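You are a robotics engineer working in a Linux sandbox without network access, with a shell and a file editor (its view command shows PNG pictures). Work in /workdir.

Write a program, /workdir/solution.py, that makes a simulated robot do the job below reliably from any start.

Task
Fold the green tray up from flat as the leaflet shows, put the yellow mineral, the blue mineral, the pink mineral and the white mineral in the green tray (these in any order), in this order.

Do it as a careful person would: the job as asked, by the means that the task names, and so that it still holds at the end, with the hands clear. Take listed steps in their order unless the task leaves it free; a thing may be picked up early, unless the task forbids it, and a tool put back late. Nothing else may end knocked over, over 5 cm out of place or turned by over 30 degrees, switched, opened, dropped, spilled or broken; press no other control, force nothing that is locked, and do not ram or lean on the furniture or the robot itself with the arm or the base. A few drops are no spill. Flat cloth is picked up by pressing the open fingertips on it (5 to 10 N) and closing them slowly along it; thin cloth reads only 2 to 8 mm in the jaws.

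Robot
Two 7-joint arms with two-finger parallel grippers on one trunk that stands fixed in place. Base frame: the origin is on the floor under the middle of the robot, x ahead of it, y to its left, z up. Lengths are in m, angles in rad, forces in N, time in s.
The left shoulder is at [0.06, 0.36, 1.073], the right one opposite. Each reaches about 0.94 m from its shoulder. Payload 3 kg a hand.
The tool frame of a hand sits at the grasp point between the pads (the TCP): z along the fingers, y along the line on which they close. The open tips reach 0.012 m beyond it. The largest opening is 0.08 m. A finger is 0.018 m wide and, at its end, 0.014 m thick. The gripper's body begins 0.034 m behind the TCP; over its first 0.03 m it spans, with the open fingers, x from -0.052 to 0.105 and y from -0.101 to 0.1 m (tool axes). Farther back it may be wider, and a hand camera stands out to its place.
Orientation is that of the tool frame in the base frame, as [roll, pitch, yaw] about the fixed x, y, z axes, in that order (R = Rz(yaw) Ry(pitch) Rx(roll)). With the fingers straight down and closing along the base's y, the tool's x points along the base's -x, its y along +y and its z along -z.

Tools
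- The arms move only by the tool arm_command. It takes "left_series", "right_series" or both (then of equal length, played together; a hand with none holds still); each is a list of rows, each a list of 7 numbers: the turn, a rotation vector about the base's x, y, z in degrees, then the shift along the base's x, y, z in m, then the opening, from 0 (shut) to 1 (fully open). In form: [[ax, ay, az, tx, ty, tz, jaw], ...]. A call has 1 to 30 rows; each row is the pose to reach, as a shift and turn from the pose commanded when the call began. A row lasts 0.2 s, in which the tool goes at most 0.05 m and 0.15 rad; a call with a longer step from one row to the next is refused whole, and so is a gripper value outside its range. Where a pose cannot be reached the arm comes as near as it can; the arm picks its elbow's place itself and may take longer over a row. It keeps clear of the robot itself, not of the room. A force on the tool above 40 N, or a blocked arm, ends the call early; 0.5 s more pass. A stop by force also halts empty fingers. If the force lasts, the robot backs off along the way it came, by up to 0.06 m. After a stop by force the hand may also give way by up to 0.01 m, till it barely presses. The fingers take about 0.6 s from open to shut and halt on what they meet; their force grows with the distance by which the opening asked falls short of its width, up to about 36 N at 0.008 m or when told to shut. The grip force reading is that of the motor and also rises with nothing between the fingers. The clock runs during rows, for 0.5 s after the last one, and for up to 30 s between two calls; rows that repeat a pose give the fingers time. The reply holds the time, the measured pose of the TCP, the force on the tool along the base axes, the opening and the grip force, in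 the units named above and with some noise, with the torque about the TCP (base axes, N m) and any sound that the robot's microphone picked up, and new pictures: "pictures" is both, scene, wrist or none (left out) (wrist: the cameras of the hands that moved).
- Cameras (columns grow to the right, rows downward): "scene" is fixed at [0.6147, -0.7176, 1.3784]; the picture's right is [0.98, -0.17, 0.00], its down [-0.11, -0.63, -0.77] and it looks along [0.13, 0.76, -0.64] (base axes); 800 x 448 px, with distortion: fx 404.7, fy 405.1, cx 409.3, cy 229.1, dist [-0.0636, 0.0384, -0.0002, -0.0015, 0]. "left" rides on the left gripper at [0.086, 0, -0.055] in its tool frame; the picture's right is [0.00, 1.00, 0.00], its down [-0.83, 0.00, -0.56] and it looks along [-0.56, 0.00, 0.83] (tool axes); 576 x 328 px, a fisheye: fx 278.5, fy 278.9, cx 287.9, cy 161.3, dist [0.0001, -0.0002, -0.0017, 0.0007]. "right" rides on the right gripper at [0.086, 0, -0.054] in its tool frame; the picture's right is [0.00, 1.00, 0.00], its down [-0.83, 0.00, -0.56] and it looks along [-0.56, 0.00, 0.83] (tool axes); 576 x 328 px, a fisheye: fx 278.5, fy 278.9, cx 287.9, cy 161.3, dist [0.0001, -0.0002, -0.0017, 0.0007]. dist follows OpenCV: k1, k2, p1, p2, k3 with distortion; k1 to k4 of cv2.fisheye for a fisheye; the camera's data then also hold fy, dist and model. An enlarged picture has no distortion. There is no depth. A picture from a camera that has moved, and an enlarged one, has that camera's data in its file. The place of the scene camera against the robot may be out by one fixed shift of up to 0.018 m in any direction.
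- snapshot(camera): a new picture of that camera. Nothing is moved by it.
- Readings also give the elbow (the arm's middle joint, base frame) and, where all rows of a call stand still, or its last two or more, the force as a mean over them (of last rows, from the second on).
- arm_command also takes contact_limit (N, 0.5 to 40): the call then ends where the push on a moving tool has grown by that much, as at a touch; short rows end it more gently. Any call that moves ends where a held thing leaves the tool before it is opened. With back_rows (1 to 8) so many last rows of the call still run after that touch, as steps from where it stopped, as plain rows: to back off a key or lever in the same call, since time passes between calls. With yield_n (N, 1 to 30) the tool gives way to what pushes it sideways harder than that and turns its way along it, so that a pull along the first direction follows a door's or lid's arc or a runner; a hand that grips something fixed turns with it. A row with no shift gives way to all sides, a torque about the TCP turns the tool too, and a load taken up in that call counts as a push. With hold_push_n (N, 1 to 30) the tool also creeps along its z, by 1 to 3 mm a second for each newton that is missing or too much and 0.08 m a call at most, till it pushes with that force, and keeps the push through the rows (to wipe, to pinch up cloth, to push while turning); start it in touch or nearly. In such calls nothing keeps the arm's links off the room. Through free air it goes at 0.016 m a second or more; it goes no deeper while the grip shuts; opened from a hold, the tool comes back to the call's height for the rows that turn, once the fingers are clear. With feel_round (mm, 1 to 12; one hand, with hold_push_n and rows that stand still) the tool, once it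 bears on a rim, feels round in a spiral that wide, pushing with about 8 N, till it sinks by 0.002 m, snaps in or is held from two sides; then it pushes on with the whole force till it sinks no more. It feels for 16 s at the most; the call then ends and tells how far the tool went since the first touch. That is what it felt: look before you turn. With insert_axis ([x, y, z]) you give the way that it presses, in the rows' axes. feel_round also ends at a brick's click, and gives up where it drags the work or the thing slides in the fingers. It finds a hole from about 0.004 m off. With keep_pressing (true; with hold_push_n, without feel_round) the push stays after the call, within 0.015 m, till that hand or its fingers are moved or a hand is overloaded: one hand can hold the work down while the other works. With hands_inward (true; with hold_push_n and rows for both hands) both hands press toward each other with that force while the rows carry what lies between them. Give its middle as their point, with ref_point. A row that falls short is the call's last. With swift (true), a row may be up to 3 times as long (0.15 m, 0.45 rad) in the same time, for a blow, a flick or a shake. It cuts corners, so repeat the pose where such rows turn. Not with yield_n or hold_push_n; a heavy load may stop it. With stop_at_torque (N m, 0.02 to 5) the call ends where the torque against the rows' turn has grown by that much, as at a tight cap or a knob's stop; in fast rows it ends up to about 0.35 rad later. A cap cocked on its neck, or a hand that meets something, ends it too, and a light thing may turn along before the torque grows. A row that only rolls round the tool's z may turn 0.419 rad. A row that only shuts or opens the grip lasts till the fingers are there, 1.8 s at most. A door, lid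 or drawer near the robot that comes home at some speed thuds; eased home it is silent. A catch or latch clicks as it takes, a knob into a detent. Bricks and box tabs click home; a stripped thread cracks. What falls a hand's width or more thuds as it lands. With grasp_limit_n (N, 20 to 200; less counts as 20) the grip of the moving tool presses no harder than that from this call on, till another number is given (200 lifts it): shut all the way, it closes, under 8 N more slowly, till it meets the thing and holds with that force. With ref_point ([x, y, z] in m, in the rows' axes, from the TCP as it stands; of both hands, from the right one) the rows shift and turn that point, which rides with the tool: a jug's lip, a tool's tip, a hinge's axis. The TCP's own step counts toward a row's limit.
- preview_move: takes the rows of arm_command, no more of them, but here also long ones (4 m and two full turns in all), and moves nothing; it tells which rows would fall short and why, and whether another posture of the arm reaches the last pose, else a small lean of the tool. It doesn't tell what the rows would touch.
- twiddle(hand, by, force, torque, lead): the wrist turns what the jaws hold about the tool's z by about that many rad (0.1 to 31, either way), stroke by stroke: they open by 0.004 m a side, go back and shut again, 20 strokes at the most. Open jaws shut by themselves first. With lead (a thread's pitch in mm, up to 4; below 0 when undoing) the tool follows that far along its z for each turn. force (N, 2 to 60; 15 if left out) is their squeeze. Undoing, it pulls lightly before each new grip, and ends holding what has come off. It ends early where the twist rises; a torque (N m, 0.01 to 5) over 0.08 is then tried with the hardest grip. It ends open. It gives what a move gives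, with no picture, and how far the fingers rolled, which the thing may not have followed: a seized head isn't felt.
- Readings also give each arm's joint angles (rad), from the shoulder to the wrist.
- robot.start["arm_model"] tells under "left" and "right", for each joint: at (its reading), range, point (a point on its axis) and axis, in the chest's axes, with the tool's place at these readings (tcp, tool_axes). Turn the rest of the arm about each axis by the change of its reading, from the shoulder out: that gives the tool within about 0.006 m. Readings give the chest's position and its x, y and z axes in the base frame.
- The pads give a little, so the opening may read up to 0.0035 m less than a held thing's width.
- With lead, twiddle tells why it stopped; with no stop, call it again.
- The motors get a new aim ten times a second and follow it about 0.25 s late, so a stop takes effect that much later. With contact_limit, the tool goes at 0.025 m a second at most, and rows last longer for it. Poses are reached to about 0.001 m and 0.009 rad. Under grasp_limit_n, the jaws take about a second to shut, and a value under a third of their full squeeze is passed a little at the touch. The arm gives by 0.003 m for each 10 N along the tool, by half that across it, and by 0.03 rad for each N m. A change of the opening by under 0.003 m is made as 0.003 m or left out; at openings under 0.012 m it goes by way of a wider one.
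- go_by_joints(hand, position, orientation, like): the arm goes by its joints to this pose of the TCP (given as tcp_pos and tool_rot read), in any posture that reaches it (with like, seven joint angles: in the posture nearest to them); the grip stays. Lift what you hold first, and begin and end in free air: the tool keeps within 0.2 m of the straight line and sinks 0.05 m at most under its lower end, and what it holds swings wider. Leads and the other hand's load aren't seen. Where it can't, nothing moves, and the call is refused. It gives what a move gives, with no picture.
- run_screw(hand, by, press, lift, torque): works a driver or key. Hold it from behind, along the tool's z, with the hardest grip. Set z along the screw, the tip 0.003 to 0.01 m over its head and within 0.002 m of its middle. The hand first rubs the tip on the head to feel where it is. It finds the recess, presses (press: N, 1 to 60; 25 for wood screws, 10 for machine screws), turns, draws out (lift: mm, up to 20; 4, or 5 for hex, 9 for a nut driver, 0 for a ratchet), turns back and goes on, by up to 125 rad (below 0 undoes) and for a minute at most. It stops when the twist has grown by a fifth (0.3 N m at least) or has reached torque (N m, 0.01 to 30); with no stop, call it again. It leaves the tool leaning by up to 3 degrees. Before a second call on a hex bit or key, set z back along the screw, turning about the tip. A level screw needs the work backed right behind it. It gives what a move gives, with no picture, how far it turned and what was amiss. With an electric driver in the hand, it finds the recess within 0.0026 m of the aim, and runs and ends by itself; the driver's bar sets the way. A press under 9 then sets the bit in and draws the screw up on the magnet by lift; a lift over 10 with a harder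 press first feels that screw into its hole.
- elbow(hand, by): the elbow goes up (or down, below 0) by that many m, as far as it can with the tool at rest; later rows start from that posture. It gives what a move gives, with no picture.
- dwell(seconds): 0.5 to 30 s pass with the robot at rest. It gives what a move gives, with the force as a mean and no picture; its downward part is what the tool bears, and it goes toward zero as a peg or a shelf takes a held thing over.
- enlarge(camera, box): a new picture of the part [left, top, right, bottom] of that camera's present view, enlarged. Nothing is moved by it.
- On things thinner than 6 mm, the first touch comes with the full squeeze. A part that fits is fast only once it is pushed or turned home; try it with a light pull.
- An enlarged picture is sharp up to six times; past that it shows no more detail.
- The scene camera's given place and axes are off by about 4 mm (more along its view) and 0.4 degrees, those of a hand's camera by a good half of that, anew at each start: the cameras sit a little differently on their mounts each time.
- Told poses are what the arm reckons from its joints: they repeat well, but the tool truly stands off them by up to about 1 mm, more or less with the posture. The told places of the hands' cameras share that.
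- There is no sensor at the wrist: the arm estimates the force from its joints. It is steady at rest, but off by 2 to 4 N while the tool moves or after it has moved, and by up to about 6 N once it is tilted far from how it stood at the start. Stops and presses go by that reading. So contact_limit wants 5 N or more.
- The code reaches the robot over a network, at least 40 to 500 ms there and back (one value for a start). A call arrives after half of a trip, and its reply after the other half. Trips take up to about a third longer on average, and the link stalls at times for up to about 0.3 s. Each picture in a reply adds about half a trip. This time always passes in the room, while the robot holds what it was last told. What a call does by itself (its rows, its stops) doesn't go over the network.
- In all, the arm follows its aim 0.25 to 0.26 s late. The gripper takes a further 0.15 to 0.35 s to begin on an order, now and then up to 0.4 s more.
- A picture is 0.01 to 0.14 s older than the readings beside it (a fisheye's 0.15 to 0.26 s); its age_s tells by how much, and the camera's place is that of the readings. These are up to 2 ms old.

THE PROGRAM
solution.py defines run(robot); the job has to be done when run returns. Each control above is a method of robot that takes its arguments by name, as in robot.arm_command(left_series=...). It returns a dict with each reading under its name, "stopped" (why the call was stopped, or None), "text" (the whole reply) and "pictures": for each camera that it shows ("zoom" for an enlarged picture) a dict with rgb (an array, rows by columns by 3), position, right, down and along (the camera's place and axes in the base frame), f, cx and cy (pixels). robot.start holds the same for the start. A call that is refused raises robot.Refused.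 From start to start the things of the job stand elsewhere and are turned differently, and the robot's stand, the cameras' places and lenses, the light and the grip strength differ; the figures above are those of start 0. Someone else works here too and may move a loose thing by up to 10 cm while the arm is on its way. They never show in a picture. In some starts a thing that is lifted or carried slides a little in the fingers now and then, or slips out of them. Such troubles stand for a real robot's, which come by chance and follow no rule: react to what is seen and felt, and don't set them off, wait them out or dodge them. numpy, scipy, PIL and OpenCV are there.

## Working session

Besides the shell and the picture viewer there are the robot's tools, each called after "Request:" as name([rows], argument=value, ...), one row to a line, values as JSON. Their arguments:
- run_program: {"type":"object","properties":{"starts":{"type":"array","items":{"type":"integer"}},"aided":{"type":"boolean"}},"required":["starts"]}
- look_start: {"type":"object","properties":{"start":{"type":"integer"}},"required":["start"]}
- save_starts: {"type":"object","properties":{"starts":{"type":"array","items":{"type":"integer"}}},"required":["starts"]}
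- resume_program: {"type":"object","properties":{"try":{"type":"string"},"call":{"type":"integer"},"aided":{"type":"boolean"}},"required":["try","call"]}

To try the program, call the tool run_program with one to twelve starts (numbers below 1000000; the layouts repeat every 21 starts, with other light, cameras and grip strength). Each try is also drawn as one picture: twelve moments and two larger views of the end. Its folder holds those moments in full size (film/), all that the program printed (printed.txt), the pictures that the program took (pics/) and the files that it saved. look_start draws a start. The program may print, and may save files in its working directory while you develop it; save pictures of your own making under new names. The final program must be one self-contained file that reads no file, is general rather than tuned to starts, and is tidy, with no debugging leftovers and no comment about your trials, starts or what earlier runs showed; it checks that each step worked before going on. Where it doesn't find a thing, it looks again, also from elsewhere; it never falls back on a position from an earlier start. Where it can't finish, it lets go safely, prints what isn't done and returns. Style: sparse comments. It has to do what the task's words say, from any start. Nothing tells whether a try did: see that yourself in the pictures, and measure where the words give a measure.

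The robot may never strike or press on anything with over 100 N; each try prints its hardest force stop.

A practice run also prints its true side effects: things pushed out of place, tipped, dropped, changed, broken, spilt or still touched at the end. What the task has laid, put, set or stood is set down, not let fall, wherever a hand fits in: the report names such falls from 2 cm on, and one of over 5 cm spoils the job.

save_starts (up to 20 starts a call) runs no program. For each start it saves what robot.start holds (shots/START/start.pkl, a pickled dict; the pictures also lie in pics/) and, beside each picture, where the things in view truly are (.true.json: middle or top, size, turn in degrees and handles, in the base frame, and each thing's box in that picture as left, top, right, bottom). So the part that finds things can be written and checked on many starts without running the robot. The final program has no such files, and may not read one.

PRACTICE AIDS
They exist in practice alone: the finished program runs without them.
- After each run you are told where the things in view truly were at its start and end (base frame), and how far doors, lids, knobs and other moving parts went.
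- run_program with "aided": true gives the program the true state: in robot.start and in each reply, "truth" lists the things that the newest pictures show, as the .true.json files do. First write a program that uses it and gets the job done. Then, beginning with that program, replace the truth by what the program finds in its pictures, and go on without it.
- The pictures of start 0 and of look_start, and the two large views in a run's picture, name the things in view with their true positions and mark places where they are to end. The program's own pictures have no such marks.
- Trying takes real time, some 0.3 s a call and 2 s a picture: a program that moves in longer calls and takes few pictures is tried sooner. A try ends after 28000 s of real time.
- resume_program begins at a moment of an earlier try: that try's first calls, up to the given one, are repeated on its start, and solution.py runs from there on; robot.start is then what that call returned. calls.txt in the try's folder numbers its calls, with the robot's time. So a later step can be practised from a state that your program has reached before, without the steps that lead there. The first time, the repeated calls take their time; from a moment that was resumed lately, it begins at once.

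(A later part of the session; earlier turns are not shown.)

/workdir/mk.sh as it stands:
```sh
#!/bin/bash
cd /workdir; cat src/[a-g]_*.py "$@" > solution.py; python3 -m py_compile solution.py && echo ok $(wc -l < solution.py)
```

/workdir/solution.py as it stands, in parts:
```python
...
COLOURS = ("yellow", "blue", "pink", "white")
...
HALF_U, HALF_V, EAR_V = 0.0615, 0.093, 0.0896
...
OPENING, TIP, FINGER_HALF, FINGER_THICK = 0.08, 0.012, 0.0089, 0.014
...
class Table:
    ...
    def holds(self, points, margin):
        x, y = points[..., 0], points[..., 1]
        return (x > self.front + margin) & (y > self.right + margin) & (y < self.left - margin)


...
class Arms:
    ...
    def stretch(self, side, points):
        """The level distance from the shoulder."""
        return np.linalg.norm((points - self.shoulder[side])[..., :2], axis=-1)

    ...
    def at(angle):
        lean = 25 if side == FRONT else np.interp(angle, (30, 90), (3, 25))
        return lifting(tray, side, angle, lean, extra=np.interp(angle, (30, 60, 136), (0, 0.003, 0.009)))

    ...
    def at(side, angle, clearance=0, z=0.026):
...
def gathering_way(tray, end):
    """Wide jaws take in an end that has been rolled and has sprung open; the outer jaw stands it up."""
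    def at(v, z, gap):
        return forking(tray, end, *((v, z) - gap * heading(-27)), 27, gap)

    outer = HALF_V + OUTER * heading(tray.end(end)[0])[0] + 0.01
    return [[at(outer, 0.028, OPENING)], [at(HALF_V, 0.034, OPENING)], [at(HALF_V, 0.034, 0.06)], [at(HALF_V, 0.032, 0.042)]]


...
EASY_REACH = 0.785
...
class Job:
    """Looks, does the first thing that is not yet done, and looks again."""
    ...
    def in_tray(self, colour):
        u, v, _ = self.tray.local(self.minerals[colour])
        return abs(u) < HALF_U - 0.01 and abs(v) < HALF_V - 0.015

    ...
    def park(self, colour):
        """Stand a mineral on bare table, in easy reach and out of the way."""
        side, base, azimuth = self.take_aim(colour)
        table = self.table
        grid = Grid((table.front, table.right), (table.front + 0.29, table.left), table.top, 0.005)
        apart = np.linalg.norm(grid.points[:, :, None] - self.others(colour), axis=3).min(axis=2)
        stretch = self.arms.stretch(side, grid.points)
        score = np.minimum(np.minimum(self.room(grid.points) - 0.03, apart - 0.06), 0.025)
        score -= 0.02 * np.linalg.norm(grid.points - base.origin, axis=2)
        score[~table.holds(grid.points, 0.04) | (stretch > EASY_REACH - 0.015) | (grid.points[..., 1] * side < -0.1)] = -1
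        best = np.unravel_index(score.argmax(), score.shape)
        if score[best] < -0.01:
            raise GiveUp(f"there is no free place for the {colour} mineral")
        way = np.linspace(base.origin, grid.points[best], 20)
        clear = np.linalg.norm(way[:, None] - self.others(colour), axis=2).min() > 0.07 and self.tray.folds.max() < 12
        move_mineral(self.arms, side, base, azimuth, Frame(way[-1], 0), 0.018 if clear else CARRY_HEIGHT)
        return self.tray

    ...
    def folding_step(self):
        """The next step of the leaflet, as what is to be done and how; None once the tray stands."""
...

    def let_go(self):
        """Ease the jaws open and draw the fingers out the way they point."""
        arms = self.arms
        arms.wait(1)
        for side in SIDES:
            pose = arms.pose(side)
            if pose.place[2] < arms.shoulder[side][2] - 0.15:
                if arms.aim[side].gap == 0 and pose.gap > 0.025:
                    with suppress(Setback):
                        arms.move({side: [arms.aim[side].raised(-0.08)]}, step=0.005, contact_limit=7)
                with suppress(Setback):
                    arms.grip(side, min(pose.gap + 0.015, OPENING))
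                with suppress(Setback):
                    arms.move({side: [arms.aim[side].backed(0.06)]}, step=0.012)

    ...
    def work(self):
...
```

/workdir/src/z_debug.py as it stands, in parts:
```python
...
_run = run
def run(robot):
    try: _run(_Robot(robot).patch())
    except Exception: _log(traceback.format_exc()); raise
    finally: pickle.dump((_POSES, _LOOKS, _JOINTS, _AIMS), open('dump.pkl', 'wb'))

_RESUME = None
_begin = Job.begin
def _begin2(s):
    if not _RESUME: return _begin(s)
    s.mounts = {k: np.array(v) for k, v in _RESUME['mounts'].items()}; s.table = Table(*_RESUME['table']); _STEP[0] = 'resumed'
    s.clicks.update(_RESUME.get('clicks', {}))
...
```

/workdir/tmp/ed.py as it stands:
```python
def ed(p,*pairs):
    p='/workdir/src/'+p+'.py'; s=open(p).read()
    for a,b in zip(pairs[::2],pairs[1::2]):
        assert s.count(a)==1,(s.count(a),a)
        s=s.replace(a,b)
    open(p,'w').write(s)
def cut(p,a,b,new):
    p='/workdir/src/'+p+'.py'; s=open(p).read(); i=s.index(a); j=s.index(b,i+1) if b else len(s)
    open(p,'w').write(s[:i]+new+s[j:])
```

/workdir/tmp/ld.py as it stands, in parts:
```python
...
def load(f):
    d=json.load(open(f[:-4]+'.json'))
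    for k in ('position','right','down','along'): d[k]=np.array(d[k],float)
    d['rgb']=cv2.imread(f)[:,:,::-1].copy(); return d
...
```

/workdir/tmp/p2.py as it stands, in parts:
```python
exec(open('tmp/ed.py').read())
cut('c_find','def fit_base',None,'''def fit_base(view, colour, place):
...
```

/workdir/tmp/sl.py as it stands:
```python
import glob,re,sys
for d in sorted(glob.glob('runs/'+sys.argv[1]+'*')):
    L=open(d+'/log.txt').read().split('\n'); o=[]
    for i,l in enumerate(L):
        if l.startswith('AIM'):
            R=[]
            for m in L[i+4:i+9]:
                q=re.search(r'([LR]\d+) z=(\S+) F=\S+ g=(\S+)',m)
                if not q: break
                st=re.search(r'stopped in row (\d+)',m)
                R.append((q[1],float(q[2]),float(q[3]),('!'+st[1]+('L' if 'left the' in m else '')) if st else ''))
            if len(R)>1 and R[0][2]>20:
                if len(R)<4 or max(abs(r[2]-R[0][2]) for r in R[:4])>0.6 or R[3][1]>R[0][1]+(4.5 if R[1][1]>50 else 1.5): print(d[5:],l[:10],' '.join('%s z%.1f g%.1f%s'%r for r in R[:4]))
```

```bash
cd /workdir && cat > tmp/e13.py <<'EOF'
import pickle,glob,numpy as np
for d in sorted(glob.glob('/workdir/runs/05[0-5]*')):
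    try: L=pickle.load(open(d+'/dump.pkl','rb'))[1]
    except Exception: continue
    o=[];prev=None
    for l in L:
        T=l['last']; top,f,r,le=l['table']
        if 'mineral' in l['step'] and prev:
            c=[c for c in ('yellow','blue','pink','white') if c in l['step']][0]
            if c+' mineral' in T:
                p=T[c+' mineral']['centre']; q=prev[c+' mineral']['centre']
                e=lambda p:min(p[0]-f,p[1]-r,le-p[1])*100
                if 'aside' in l['step']: o.append('%s:%.0f>%.0f(%.2f,%.2f)'%(c[0],e(q),e(p),*p[:2]))
        prev=T
    print(d.split('/')[-1],*o)
EOF
python3 tmp/e13.py; python3 tmp/sl.py 050; python3 tmp/sl.py 051; python3 tmp/sl.py 054; python3 tmp/sl.py 055
```

```text
050_start0
050_start2 b:20>20(0.80,0.17) y:10>9(0.72,0.29) p:11>7(0.72,-0.39)
050_start3 y:12>4(0.67,0.34) p:8>10(0.72,-0.36) w:18>16(0.78,-0.30)
050_start4 y:5>10(0.72,0.28) b:17>17(0.77,0.21) p:9>9(0.72,-0.38) w:16>16(0.76,-0.30)
050_start6 w:20>20(0.80,-0.26) y:8>4(0.71,0.33) p:6>12(0.72,-0.34)
050_start7 y:12>8(0.72,0.30) p:9>5(0.71,-0.41)
051_start0 y:7>8(0.60,0.21) y:8>17(0.78,0.20) p:9>4(0.70,-0.42)
051_start10 y:6>17(0.80,0.21) p:17>16(0.74,-0.31) w:9>7(0.72,-0.39)
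051_start12 y:15>8(0.58,0.19) y:8>7(0.71,0.31) p:6>10(0.71,-0.36)
051_start14 y:9>8(0.72,0.30) p:10>5(0.58,-0.41)
051_start8
051_start9 w:13>13(0.80,-0.33) y:9>9(0.68,0.29) y:9>9(0.72,0.29) p:14>10(0.72,-0.36)
052_start0
053_start0
054_start15 p:4>12(0.72,-0.35) y:10>4(0.70,0.34)
054_start16 y:14>15(0.72,0.23) p:9>7(0.72,-0.39)
054_start17 p:5>5(0.56,-0.25) p:5>12(0.63,-0.28) p:12>8(0.72,-0.38) w:16>13(0.79,-0.33)
054_start18 y:13>12(0.69,0.26) y:12>12(0.69,0.26) y:12>7(0.72,0.31) p:6>16(0.72,-0.31)
054_start19 w:18>14(0.80,-0.32) y:12>5(0.71,0.33) p:14>11(0.72,-0.35)
054_start8 y:12>8(0.72,0.30) p:9>9(0.72,-0.38)
055_start17 p:5>9(0.60,-0.26) p:9>9(0.60,-0.26) p:9>8(0.72,-0.38) w:16>13(0.79,-0.33)
055_start18 y:13>7(0.72,0.31) p:6>16(0.72,-0.31)
055_start4 y:5>10(0.72,0.28) b:17>17(0.77,0.21) p:9>8(0.72,-0.38) w:16>16(0.76,-0.30)
055_start9 w:13>13(0.86,-0.33) w:13>13(0.80,-0.33) y:9>9(0.72,0.29) p:14>11(0.72,-0.34) b:10>10(0.80,0.28)
050_start2 AIM blue 1 L2 z24.4 g38.4 L5 z24.5 g38.4 L4 z6.2 g38.4 L3 z4.5 g50.4
050_start2 AIM yellow L2 z23.9 g37.8 L6 z22.8 g37.8 L4 z4.8 g37.8 L3 z4.8 g49.8
050_start2 AIM pink - R2 z23.3 g37.2 R5 z24.0 g37.2 R4 z5.6 g37.2!4 R3 z5.6 g49.2
050_start2 AIM yellow L6 z73.4 g37.5 L15 z73.5 g37.5 L14 z8.2 g37.5 L3 z7.7 g49.5
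050_start2 AIM blue 1 L6 z74.0 g38.4 L14 z73.4 g38.4 L14 z8.2 g38.4 L3 z7.7 g50.4
050_start2 AIM pink - R6 z73.4 g37.2 R15 z73.2 g37.2 R14 z7.7 g37.2 R3 z8.0 g49.2
050_start2 AIM white  R6 z73.6 g38.1 R15 z73.8 g38.1 R14 z8.1 g38.1 R3 z7.2 g50.1
050_start3 AIM pink - R2 z23.9 g37.2 R7 z23.4 g37.2 R4 z5.7 g37.2 R3 z5.1 g49.3
050_start3 AIM white  R2 z22.9 g37.9 R3 z23.7 g37.9 R4 z6.0 g37.9 R3 z5.0 g50.0
050_start3 AIM yellow L6 z73.9 g37.7 L17 z73.6 g37.7 L14 z8.7 g37.7 L3 z8.2 g49.6
050_start3 AIM blue 1 L6 z74.2 g37.7 L16 z74.2 g0.0!6L L3 z74.5 g15.0 L5 z135.1 g15.0
050_start3 AIM blue 1 L6 z73.5 g37.7 L13 z74.0 g37.7 L14 z8.7 g37.7!14 L3 z8.7 g49.7
050_start3 AIM pink - R6 z73.9 g37.2 R15 z74.3 g37.2 R14 z9.2 g37.2 R3 z9.2 g49.3
050_start3 AIM white  R6 z73.3 g37.9 R16 z73.7 g37.9 R14 z8.9 g37.9!14 R3 z8.9 g50.0
050_start4 AIM yellow L2 z23.9 g37.4 L8 z23.7 g37.4 L4 z5.7 g37.4 L3 z4.6 g49.7
050_start4 AIM blue 1 L2 z23.6 g37.4 L5 z23.5 g37.4 L4 z5.9 g37.4 L3 z4.4 g49.3
050_start4 AIM pink - R6 z70.8 g37.4 R7 z71.3 g37.4 R14 z5.5 g37.4 R3 z4.2 g49.3
050_start4 AIM white  R6 z70.7 g37.4 R11 z70.4 g37.4 R14 z5.5 g37.4 R3 z5.0 g49.3
050_start4 AIM yellow L6 z73.6 g37.8 L15 z73.6 g37.8 L14 z8.1 g37.8 L3 z7.5 g49.7
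050_start4 AIM blue 1 L6 z73.4 g37.4 L14 z73.4 g9.5!4L L3 z73.4 g24.1 L5 z133.6 g24.1
050_start4 AIM blue 1 L6 z73.9 g38.5 L12 z74.1 g38.5 L14 z9.0 g38.1 L3 z8.1 g50.4
050_start4 AIM pink - R6 z73.8 g37.4 R15 z73.9 g37.4 R14 z8.7 g37.4 R3 z8.7 g49.3
050_start4 AIM white  R6 z73.6 g37.4 R15 z73.6 g37.4 R14 z8.6 g37.4!14 R3 z8.7 g49.3
050_start6 AIM white  R2 z24.3 g37.1 R5 z24.8 g37.1 R5 z6.2 g37.1 R3 z4.3 g49.1
050_start6 AIM yellow L2 z23.5 g37.3 L8 z24.0 g37.3 L4 z5.5 g37.3 L3 z4.1 g49.3
050_start6 AIM pink - R2 z23.6 g37.0 R7 z24.0 g37.0 R4 z6.1 g37.0!4 R3 z6.1 g49.0
050_start6 AIM yellow L6 z73.9 g37.4 L17 z73.0 g37.4 L14 z7.5 g37.4 L3 z7.6 g49.4
050_start6 AIM blue 1 L6 z74.1 g37.1 L16 z73.8 g37.1 L14 z8.5 g37.1 L3 z7.6 g49.1
050_start6 AIM pink - R6 z73.2 g37.0 R14 z73.7 g37.0 R14 z8.3 g37.0!14 R3 z8.3 g49.0
050_start6 AIM white  R6 z73.6 g37.0 R15 z74.0 g37.0 R14 z8.7 g37.0 R3 z7.4 g49.0
050_start7 AIM yellow L2 z23.6 g37.4 L6 z23.5 g37.4 L4 z5.8 g37.4 L3 z5.8 g49.7
050_start7 AIM pink - R2 z25.0 g37.4 R8 z24.7 g37.4 R4 z7.0 g37.4 R3 z5.3 g49.3
050_start7 AIM yellow L6 z73.7 g37.4 L15 z73.8 g37.4 L14 z8.7 g37.4 L3 z8.7 g49.7
050_start7 AIM blue 1 L6 z74.2 g37.4 L14 z73.9 g37.4 L14 z9.3 g37.4 L3 z9.1 g49.3
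050_start7 AIM pink - R6 z73.9 g37.1 R15 z74.1 g37.1 R14 z9.4 g37.1 R3 z8.2 g49.0
050_start7 AIM white  R6 z73.6 g37.4 R21 z74.6 g37.4 R14 z9.5 g37.4 R3 z8.1 g49.3
051_start0 AIM yellow L6 z71.3 g37.2 L9 z71.3 g37.2 L14 z6.2 g37.2!14 L3 z6.3 g49.2
051_start0 AIM pink - R2 z23.6 g36.8 R8 z23.6 g36.8 R4 z5.9 g36.8 R3 z5.0 g48.8
051_start0 AIM yellow L6 z74.1 g37.2 L13 z73.8 g37.2 L14 z9.2 g37.2!14 L3 z9.2 g49.2
051_start0 AIM blue 1 L6 z73.8 g37.2 L15 z74.4 g37.2 L14 z9.0 g37.2 L3 z8.0 g49.2
051_start0 AIM pink - R6 z74.1 g36.8 R15 z73.8 g36.8 R14 z8.9 g36.8 R3 z8.0 g48.8
051_start0 AIM white  R6 z73.3 g38.0 R15 z73.9 g38.0 R14 z8.8 g38.0 R3 z7.7 g50.0
051_start10 AIM yellow L2 z23.2 g37.4 L11 z23.7 g37.4 L4 z6.6 g37.4!4 L3 z6.6 g49.4
051_start10 AIM pink - R2 z24.1 g37.0 R5 z23.7 g37.0 R4 z5.5 g37.0!4 R3 z5.5 g49.0
051_start10 AIM white  R2 z24.6 g37.8 R3 z24.0 g37.8 R4 z6.3 g37.8 R3 z5.2 g49.8
051_start10 AIM yellow L6 z73.1 g37.4 L13 z73.1 g37.4 L14 z8.6 g37.4 L3 z8.4 g49.4
051_start10 AIM blue 1 L6 z74.7 g37.2 L17 z74.1 g37.2 L14 z9.5 g37.2 L3 z7.8 g49.2
051_start10 AIM pink - R6 z74.4 g37.0 R15 z74.6 g37.0 R14 z8.5 g37.0!14 R3 z8.8 g49.0
051_start10 AIM white  R6 z74.2 g37.7 R16 z74.8 g37.7 R14 z9.7 g37.7!14 R3 z9.7 g49.7
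051_start12 AIM yellow L2 z23.8 g37.8 L9 z24.0 g37.8 L4 z5.9 g37.8!4 L3 z5.9 g49.8
051_start12 AIM pink - R2 z24.2 g37.3 R8 z24.2 g37.3 R4 z6.7 g37.3!4 R3 z6.7 g49.3
051_start12 AIM yellow L6 z73.4 g37.7 L16 z73.7 g37.7 L14 z8.8 g37.7 L3 z8.8 g49.7
051_start12 AIM blue 1 L6 z74.7 g37.4 L14 z74.0 g37.4 L14 z9.5 g37.4 L3 z8.4 g49.4
051_start12 AIM pink - R6 z74.0 g37.2 R15 z74.3 g37.2 R14 z9.0 g37.2 R3 z7.9 g49.1
051_start12 AIM white  R6 z74.3 g38.0 R14 z74.5 g38.0 R14 z9.3 g38.0 R3 z7.9 g50.1
051_start14 AIM yellow L2 z23.7 g37.5 L7 z23.5 g37.5 L4 z5.7 g37.5!4 L3 z5.7 g49.5
051_start14 AIM yellow L6 z73.5 g37.5 L16 z73.4 g37.5 L14 z8.0 g37.5 L3 z7.9 g49.5
051_start14 AIM blue 1 L6 z73.2 g37.6 L13 z73.5 g37.6 L14 z8.1 g37.5!14 L3 z8.1 g49.5
051_start14 AIM pink - R6 z73.8 g37.0 R14 z73.7 g37.0 R14 z8.2 g37.0 R3 z7.2 g49.0
051_start14 AIM white  R6 z73.2 g37.9 R17 z73.7 g37.9 R14 z8.3 g37.9 R3 z7.3 g49.9
051_start9 AIM white  R2 z24.5 g38.1 R4 z24.2 g38.1 R4 z6.6 g38.1 R3 z5.6 g50.0
051_start9 AIM yellow L2 z24.9 g37.7 L3 z25.4 g32.9 L5 z25.8 g32.6!2 L1 z25.8 g32.6
051_start9 AIM yellow L2 z25.0 g37.4 L3 z25.4 g37.4 L5 z6.9 g37.4!5 L3 z7.1 g49.6
051_start9 AIM pink - R2 z24.4 g37.0 R6 z24.5 g37.0 R4 z6.5 g37.0 R3 z5.5 g48.8
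051_start9 AIM yellow L6 z75.3 g37.4 L15 z75.2 g37.4 L14 z9.8 g37.4 L3 z7.9 g49.6
051_start9 AIM blue 1 L6 z74.2 g37.4 L16 z74.1 g37.4 L14 z11.9 g37.0!14 L3 z11.9 g49.2
051_start9 AIM pink - R6 z74.0 g37.0 R15 z74.7 g0.0!8L R3 z74.5 g15.2 R5 z134.2 g15.2
051_start9 AIM pink - R6 z74.4 g37.0 R6 z74.1 g37.0 R14 z9.2 g37.0 R3 z9.2 g48.8
051_start9 AIM white  R6 z74.1 g38.1 R17 z73.9 g37.7 R14 z8.7 g37.7 R3 z8.7 g50.0
054_start15 AIM pink - R2 z23.2 g37.1 R8 z23.0 g37.1 R4 z5.4 g37.1 R3 z4.4 g49.0
054_start15 AIM yellow L6 z69.3 g37.4 L4 z69.7 g37.4 L14 z4.9 g37.4 L3 z4.9 g49.6
054_start15 AIM yellow L6 z73.6 g37.4 L17 z73.4 g37.4 L14 z8.2 g37.4 L3 z7.3 g49.3
054_start15 AIM blue 1 L6 z73.0 g37.4 L16 z72.8 g37.4 L14 z8.2 g37.4 L3 z7.2 g49.3
054_start15 AIM pink - R6 z73.4 g37.1 R15 z73.2 g37.1 R14 z8.5 g37.1!14 R3 z8.5 g49.0
054_start15 AIM white  R6 z72.8 g37.8 R14 z72.8 g37.8 R14 z8.2 g37.8 R3 z7.3 g49.6
054_start16 AIM yellow L2 z24.2 g37.6 L5 z24.5 g37.6 L4 z6.0 g37.6!4 L3 z6.0 g49.5
054_start16 AIM pink - R2 z24.8 g37.1 R7 z24.3 g37.1 R4 z6.5 g37.1 R3 z5.8 g49.1
054_start16 AIM yellow L6 z74.9 g37.6 L13 z74.4 g37.6 L14 z8.9 g37.6 L3 z8.9 g49.5
054_start16 AIM blue 1 L6 z74.4 g37.2 L16 z74.3 g37.2 L14 z9.5 g37.2!14 L3 z9.5 g49.3
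054_start16 AIM pink - R6 z74.0 g37.1 R15 z73.9 g37.1 R14 z9.1 g37.1 R3 z8.2 g49.1
054_start16 AIM white  R6 z73.8 g38.1 R17 z74.2 g38.1 R14 z8.7 g38.1 R3 z8.7 g50.0
054_start17 AIM pink - R6 z71.1 g27.2!6L R16 z38.5 g0.0!8 R3 z38.8 g42.2 R5 z97.6 g42.2
054_start17 AIM pink - R6 z69.9 g37.0 R10 z70.5 g0.0!8L R3 z70.2 g15.0 R5 z130.4 g15.0
054_start17 AIM pink - R6 z70.3 g37.4 R7 z69.9 g37.4 R14 z5.1 g37.4 R3 z5.1 g49.6
054_start17 AIM white  R2 z23.9 g37.2 R15 z24.1 g37.2 R4 z6.2 g37.2 R3 z4.9 g49.2
054_start17 AIM yellow L6 z73.7 g37.6 L13 z73.5 g37.6 L14 z8.5 g37.6 L3 z7.8 g49.8
054_start17 AIM blue 1 L6 z73.9 g37.2 L17 z73.4 g37.2 L14 z8.6 g37.2!14 L3 z8.6 g49.2
054_start17 AIM pink - R6 z73.8 g37.4 R15 z73.9 g37.4 R14 z8.7 g37.4 R3 z7.8 g49.4
054_start17 AIM white  R6 z73.7 g37.2 R17 z74.4 g37.2 R14 z9.3 g37.2 R3 z7.0 g49.2
054_start18 AIM yellow L2 z23.2 g37.8 L4 z23.3 g33.9 L4 z23.3 g33.8!2 L1 z23.3 g33.8
054_start18 AIM yellow L2 z23.8 g37.8 L4 z23.7 g32.8 L4 z23.7 g32.8!2 L1 z23.7 g32.8
054_start18 AIM yellow L2 z23.7 g37.8 L4 z24.0 g37.8 L4 z5.6 g37.8!4 L3 z5.6 g49.8
054_start18 AIM pink - R2 z23.4 g37.3 R8 z23.1 g37.3 R4 z5.3 g37.3 R3 z5.3 g49.3
054_start18 AIM yellow L6 z73.7 g37.8 L16 z73.6 g0.0!3L L3 z73.7 g15.0 L5 z133.7 g15.0
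054_start18 AIM yellow L6 z73.6 g37.8 L17 z73.5 g37.8 L14 z8.5 g37.8 L3 z8.4 g49.8
054_start18 AIM blue 1 L6 z74.0 g37.4 L15 z73.5 g37.4 L14 z9.0 g37.4!14 L3 z9.0 g49.4
054_start18 AIM pink - R6 z73.2 g37.3 R15 z73.6 g37.3 R14 z8.5 g37.3!14 R3 z8.4 g49.3
054_start18 AIM white  R6 z73.9 g38.1 R16 z73.9 g0.0!5L R3 z73.8 g15.0 R5 z133.6 g15.0
054_start18 AIM white  R6 z72.6 g38.2 R15 z73.4 g38.2 R14 z8.2 g38.2 R3 z7.4 g50.2
054_start19 AIM white  R2 z23.9 g37.5 R6 z23.2 g37.5 R4 z7.4 g37.5 R3 z7.4 g49.6
054_start19 AIM yellow L2 z23.2 g37.8 L7 z23.6 g37.8 L4 z5.3 g37.8 L3 z4.5 g49.6
054_start19 AIM pink - R2 z24.3 g37.2 R4 z23.8 g37.2 R4 z6.0 g37.2 R3 z5.0 g49.0
054_start19 AIM yellow L6 z74.2 g37.5 L16 z73.3 g37.5 L14 z8.9 g37.5 L3 z8.5 g49.6
054_start19 AIM blue 1 L6 z73.9 g37.5 L15 z73.9 g37.5 L14 z9.1 g37.5!14 L3 z9.1 g49.3
054_start19 AIM pink - R6 z73.5 g37.2 R15 z74.3 g37.2 R14 z12.5 g37.2!14 R3 z12.9 g49.0
054_start19 AIM white  R6 z73.7 g37.8 R16 z73.9 g37.8 R14 z9.3 g37.8!14 R3 z9.3 g49.9
054_start8 AIM yellow L6 z70.7 g37.8 L7 z70.8 g37.8 L14 z6.6 g37.8 L3 z5.1 g49.8
054_start8 AIM pink - R2 z23.5 g37.2 R5 z23.0 g37.2 R4 z6.1 g37.2 R3 z4.8 g49.3
054_start8 AIM yellow L6 z73.6 g37.5 L16 z73.2 g37.5 L14 z11.6 g37.5!14 L3 z11.6 g49.6
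054_start8 AIM blue 1 L6 z72.8 g37.5 L13 z73.6 g37.5 L14 z7.8 g37.5 L3 z7.5 g49.6
054_start8 AIM pink - R6 z73.8 g37.2 R15 z73.7 g37.2 R14 z8.3 g37.2 R3 z7.3 g49.3
054_start8 AIM white  R6 z72.9 g38.1 R18 z72.9 g38.1 R14 z8.2 g37.8 R3 z8.1 g50.1
055_start17 AIM pink - R3 z3.0 g37.4 R6 z67.0 g37.4 R9 z67.1 g0.0!5L
055_start17 AIM pink - R3 z2.0 g41.6 R6 z69.8 g41.6 R15 z70.4 g0.0!10L
055_start18 AIM blue 1 L3 z1.9 g38.1 L6 z70.3 g38.1 L15 z70.4 g38.1 L14 z6.7 g37.6!14
055_start4 AIM blue 1 L3 z2.3 g37.4 L6 z49.1 g0.0!5L
055_start9 AIM white  R3 z3.2 g37.7 R2 z20.8 g37.7 R4 z21.2 g36.3 R4 z21.0 g36.3!3
```

```bash
cd /workdir && cat > tmp/p3.py <<'EOF'
exec(open('tmp/ed.py').read())
cut('g_job','def run(robot)',None,'''def run(robot):
    job = Job(robot)
    try:
        job.work()
        print("The tray is folded and holds all four minerals.")
    except (GiveUp, Setback, robot.Refused) as reason:
        with suppress(robot.Refused):
            job.let_go()
        print(f"Stopped: {reason}. Not done: {', '.join(job.left_to_do())}.")
''')
ed('g_job','''    def let_go(self):''','''    def left_to_do(self):
        folding = ["fold the tray"] if self.tray is None or self.folding_step() else []
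        return folding + [f"put the {colour} mineral in" for colour in COLOURS if folding or not self.in_tray(colour)]

    def let_go(self):''',
'''        score[~table.holds(grid.points, 0.04) | (stretch > EASY_REACH - 0.015) | (grid.points[..., 1] * side < -0.1)] = -1
''','''        handy = (self.arms.stretch(side, grid.points) < EASY_REACH - 0.015) & (grid.points[..., 1] * side > -0.1)
        score[~(handy & table.holds(grid.points, 0.04))] = -1
''','''        stretch = self.arms.stretch(side, grid.points)
''','')
ed('e_fold','''    return [[at(outer, 0.028, OPENING)], [at(HALF_V, 0.034, OPENING)], [at(HALF_V, 0.034, 0.06)], [at(HALF_V, 0.032, 0.042)]]
''','''    stages = ((outer, 0.028, OPENING), (HALF_V, 0.034, OPENING), (HALF_V, 0.034, 0.06), (HALF_V, 0.032, 0.042))
    return [[at(*stage)] for stage in stages]
''')
EOF
python3 tmp/p3.py; sh mk.sh; awk 'length>120{print FILENAME": "FNR": "length}' solution.py; python3 -m pyflakes solution.py 2>&1 | head; cat ab.sh; sh mk.sh src/z_debug.py
```

```text
ok 1271
python3.13: No module named pyflakes
#!/bin/sh
# abnormal lines only
./lg.py "$1" | python3 -c "
import sys,re
prev=''
for l in sys.stdin:
    l=l.rstrip(); m=re.sub(r'\[#\d+ (click|lost)[, click]*\]','',l) if l.startswith('roll') else l
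    key=l.split('#')[0]; bad='40N' in m or 'REACH' in m or 'ERR' in m or 'lost]' in m or re.search(r' V([5-9]|1\d)| \w:e\d|press',m) or (key==prev and not key.startswith('slide')) or l.startswith('==')
    a=re.search(r'aim \S+ \S+ \[ *(\S+) +(\S+) *\] (\S+)',l)
    if a and (abs(float(a[1]))>4 or abs(float(a[2]))>4 or abs(float(a[3]))>6): bad=True
    if l.startswith('roll') and l.count('click')!=2: bad=True
    if bad: print(l[:200])
    prev=key
"
ok 1358
```

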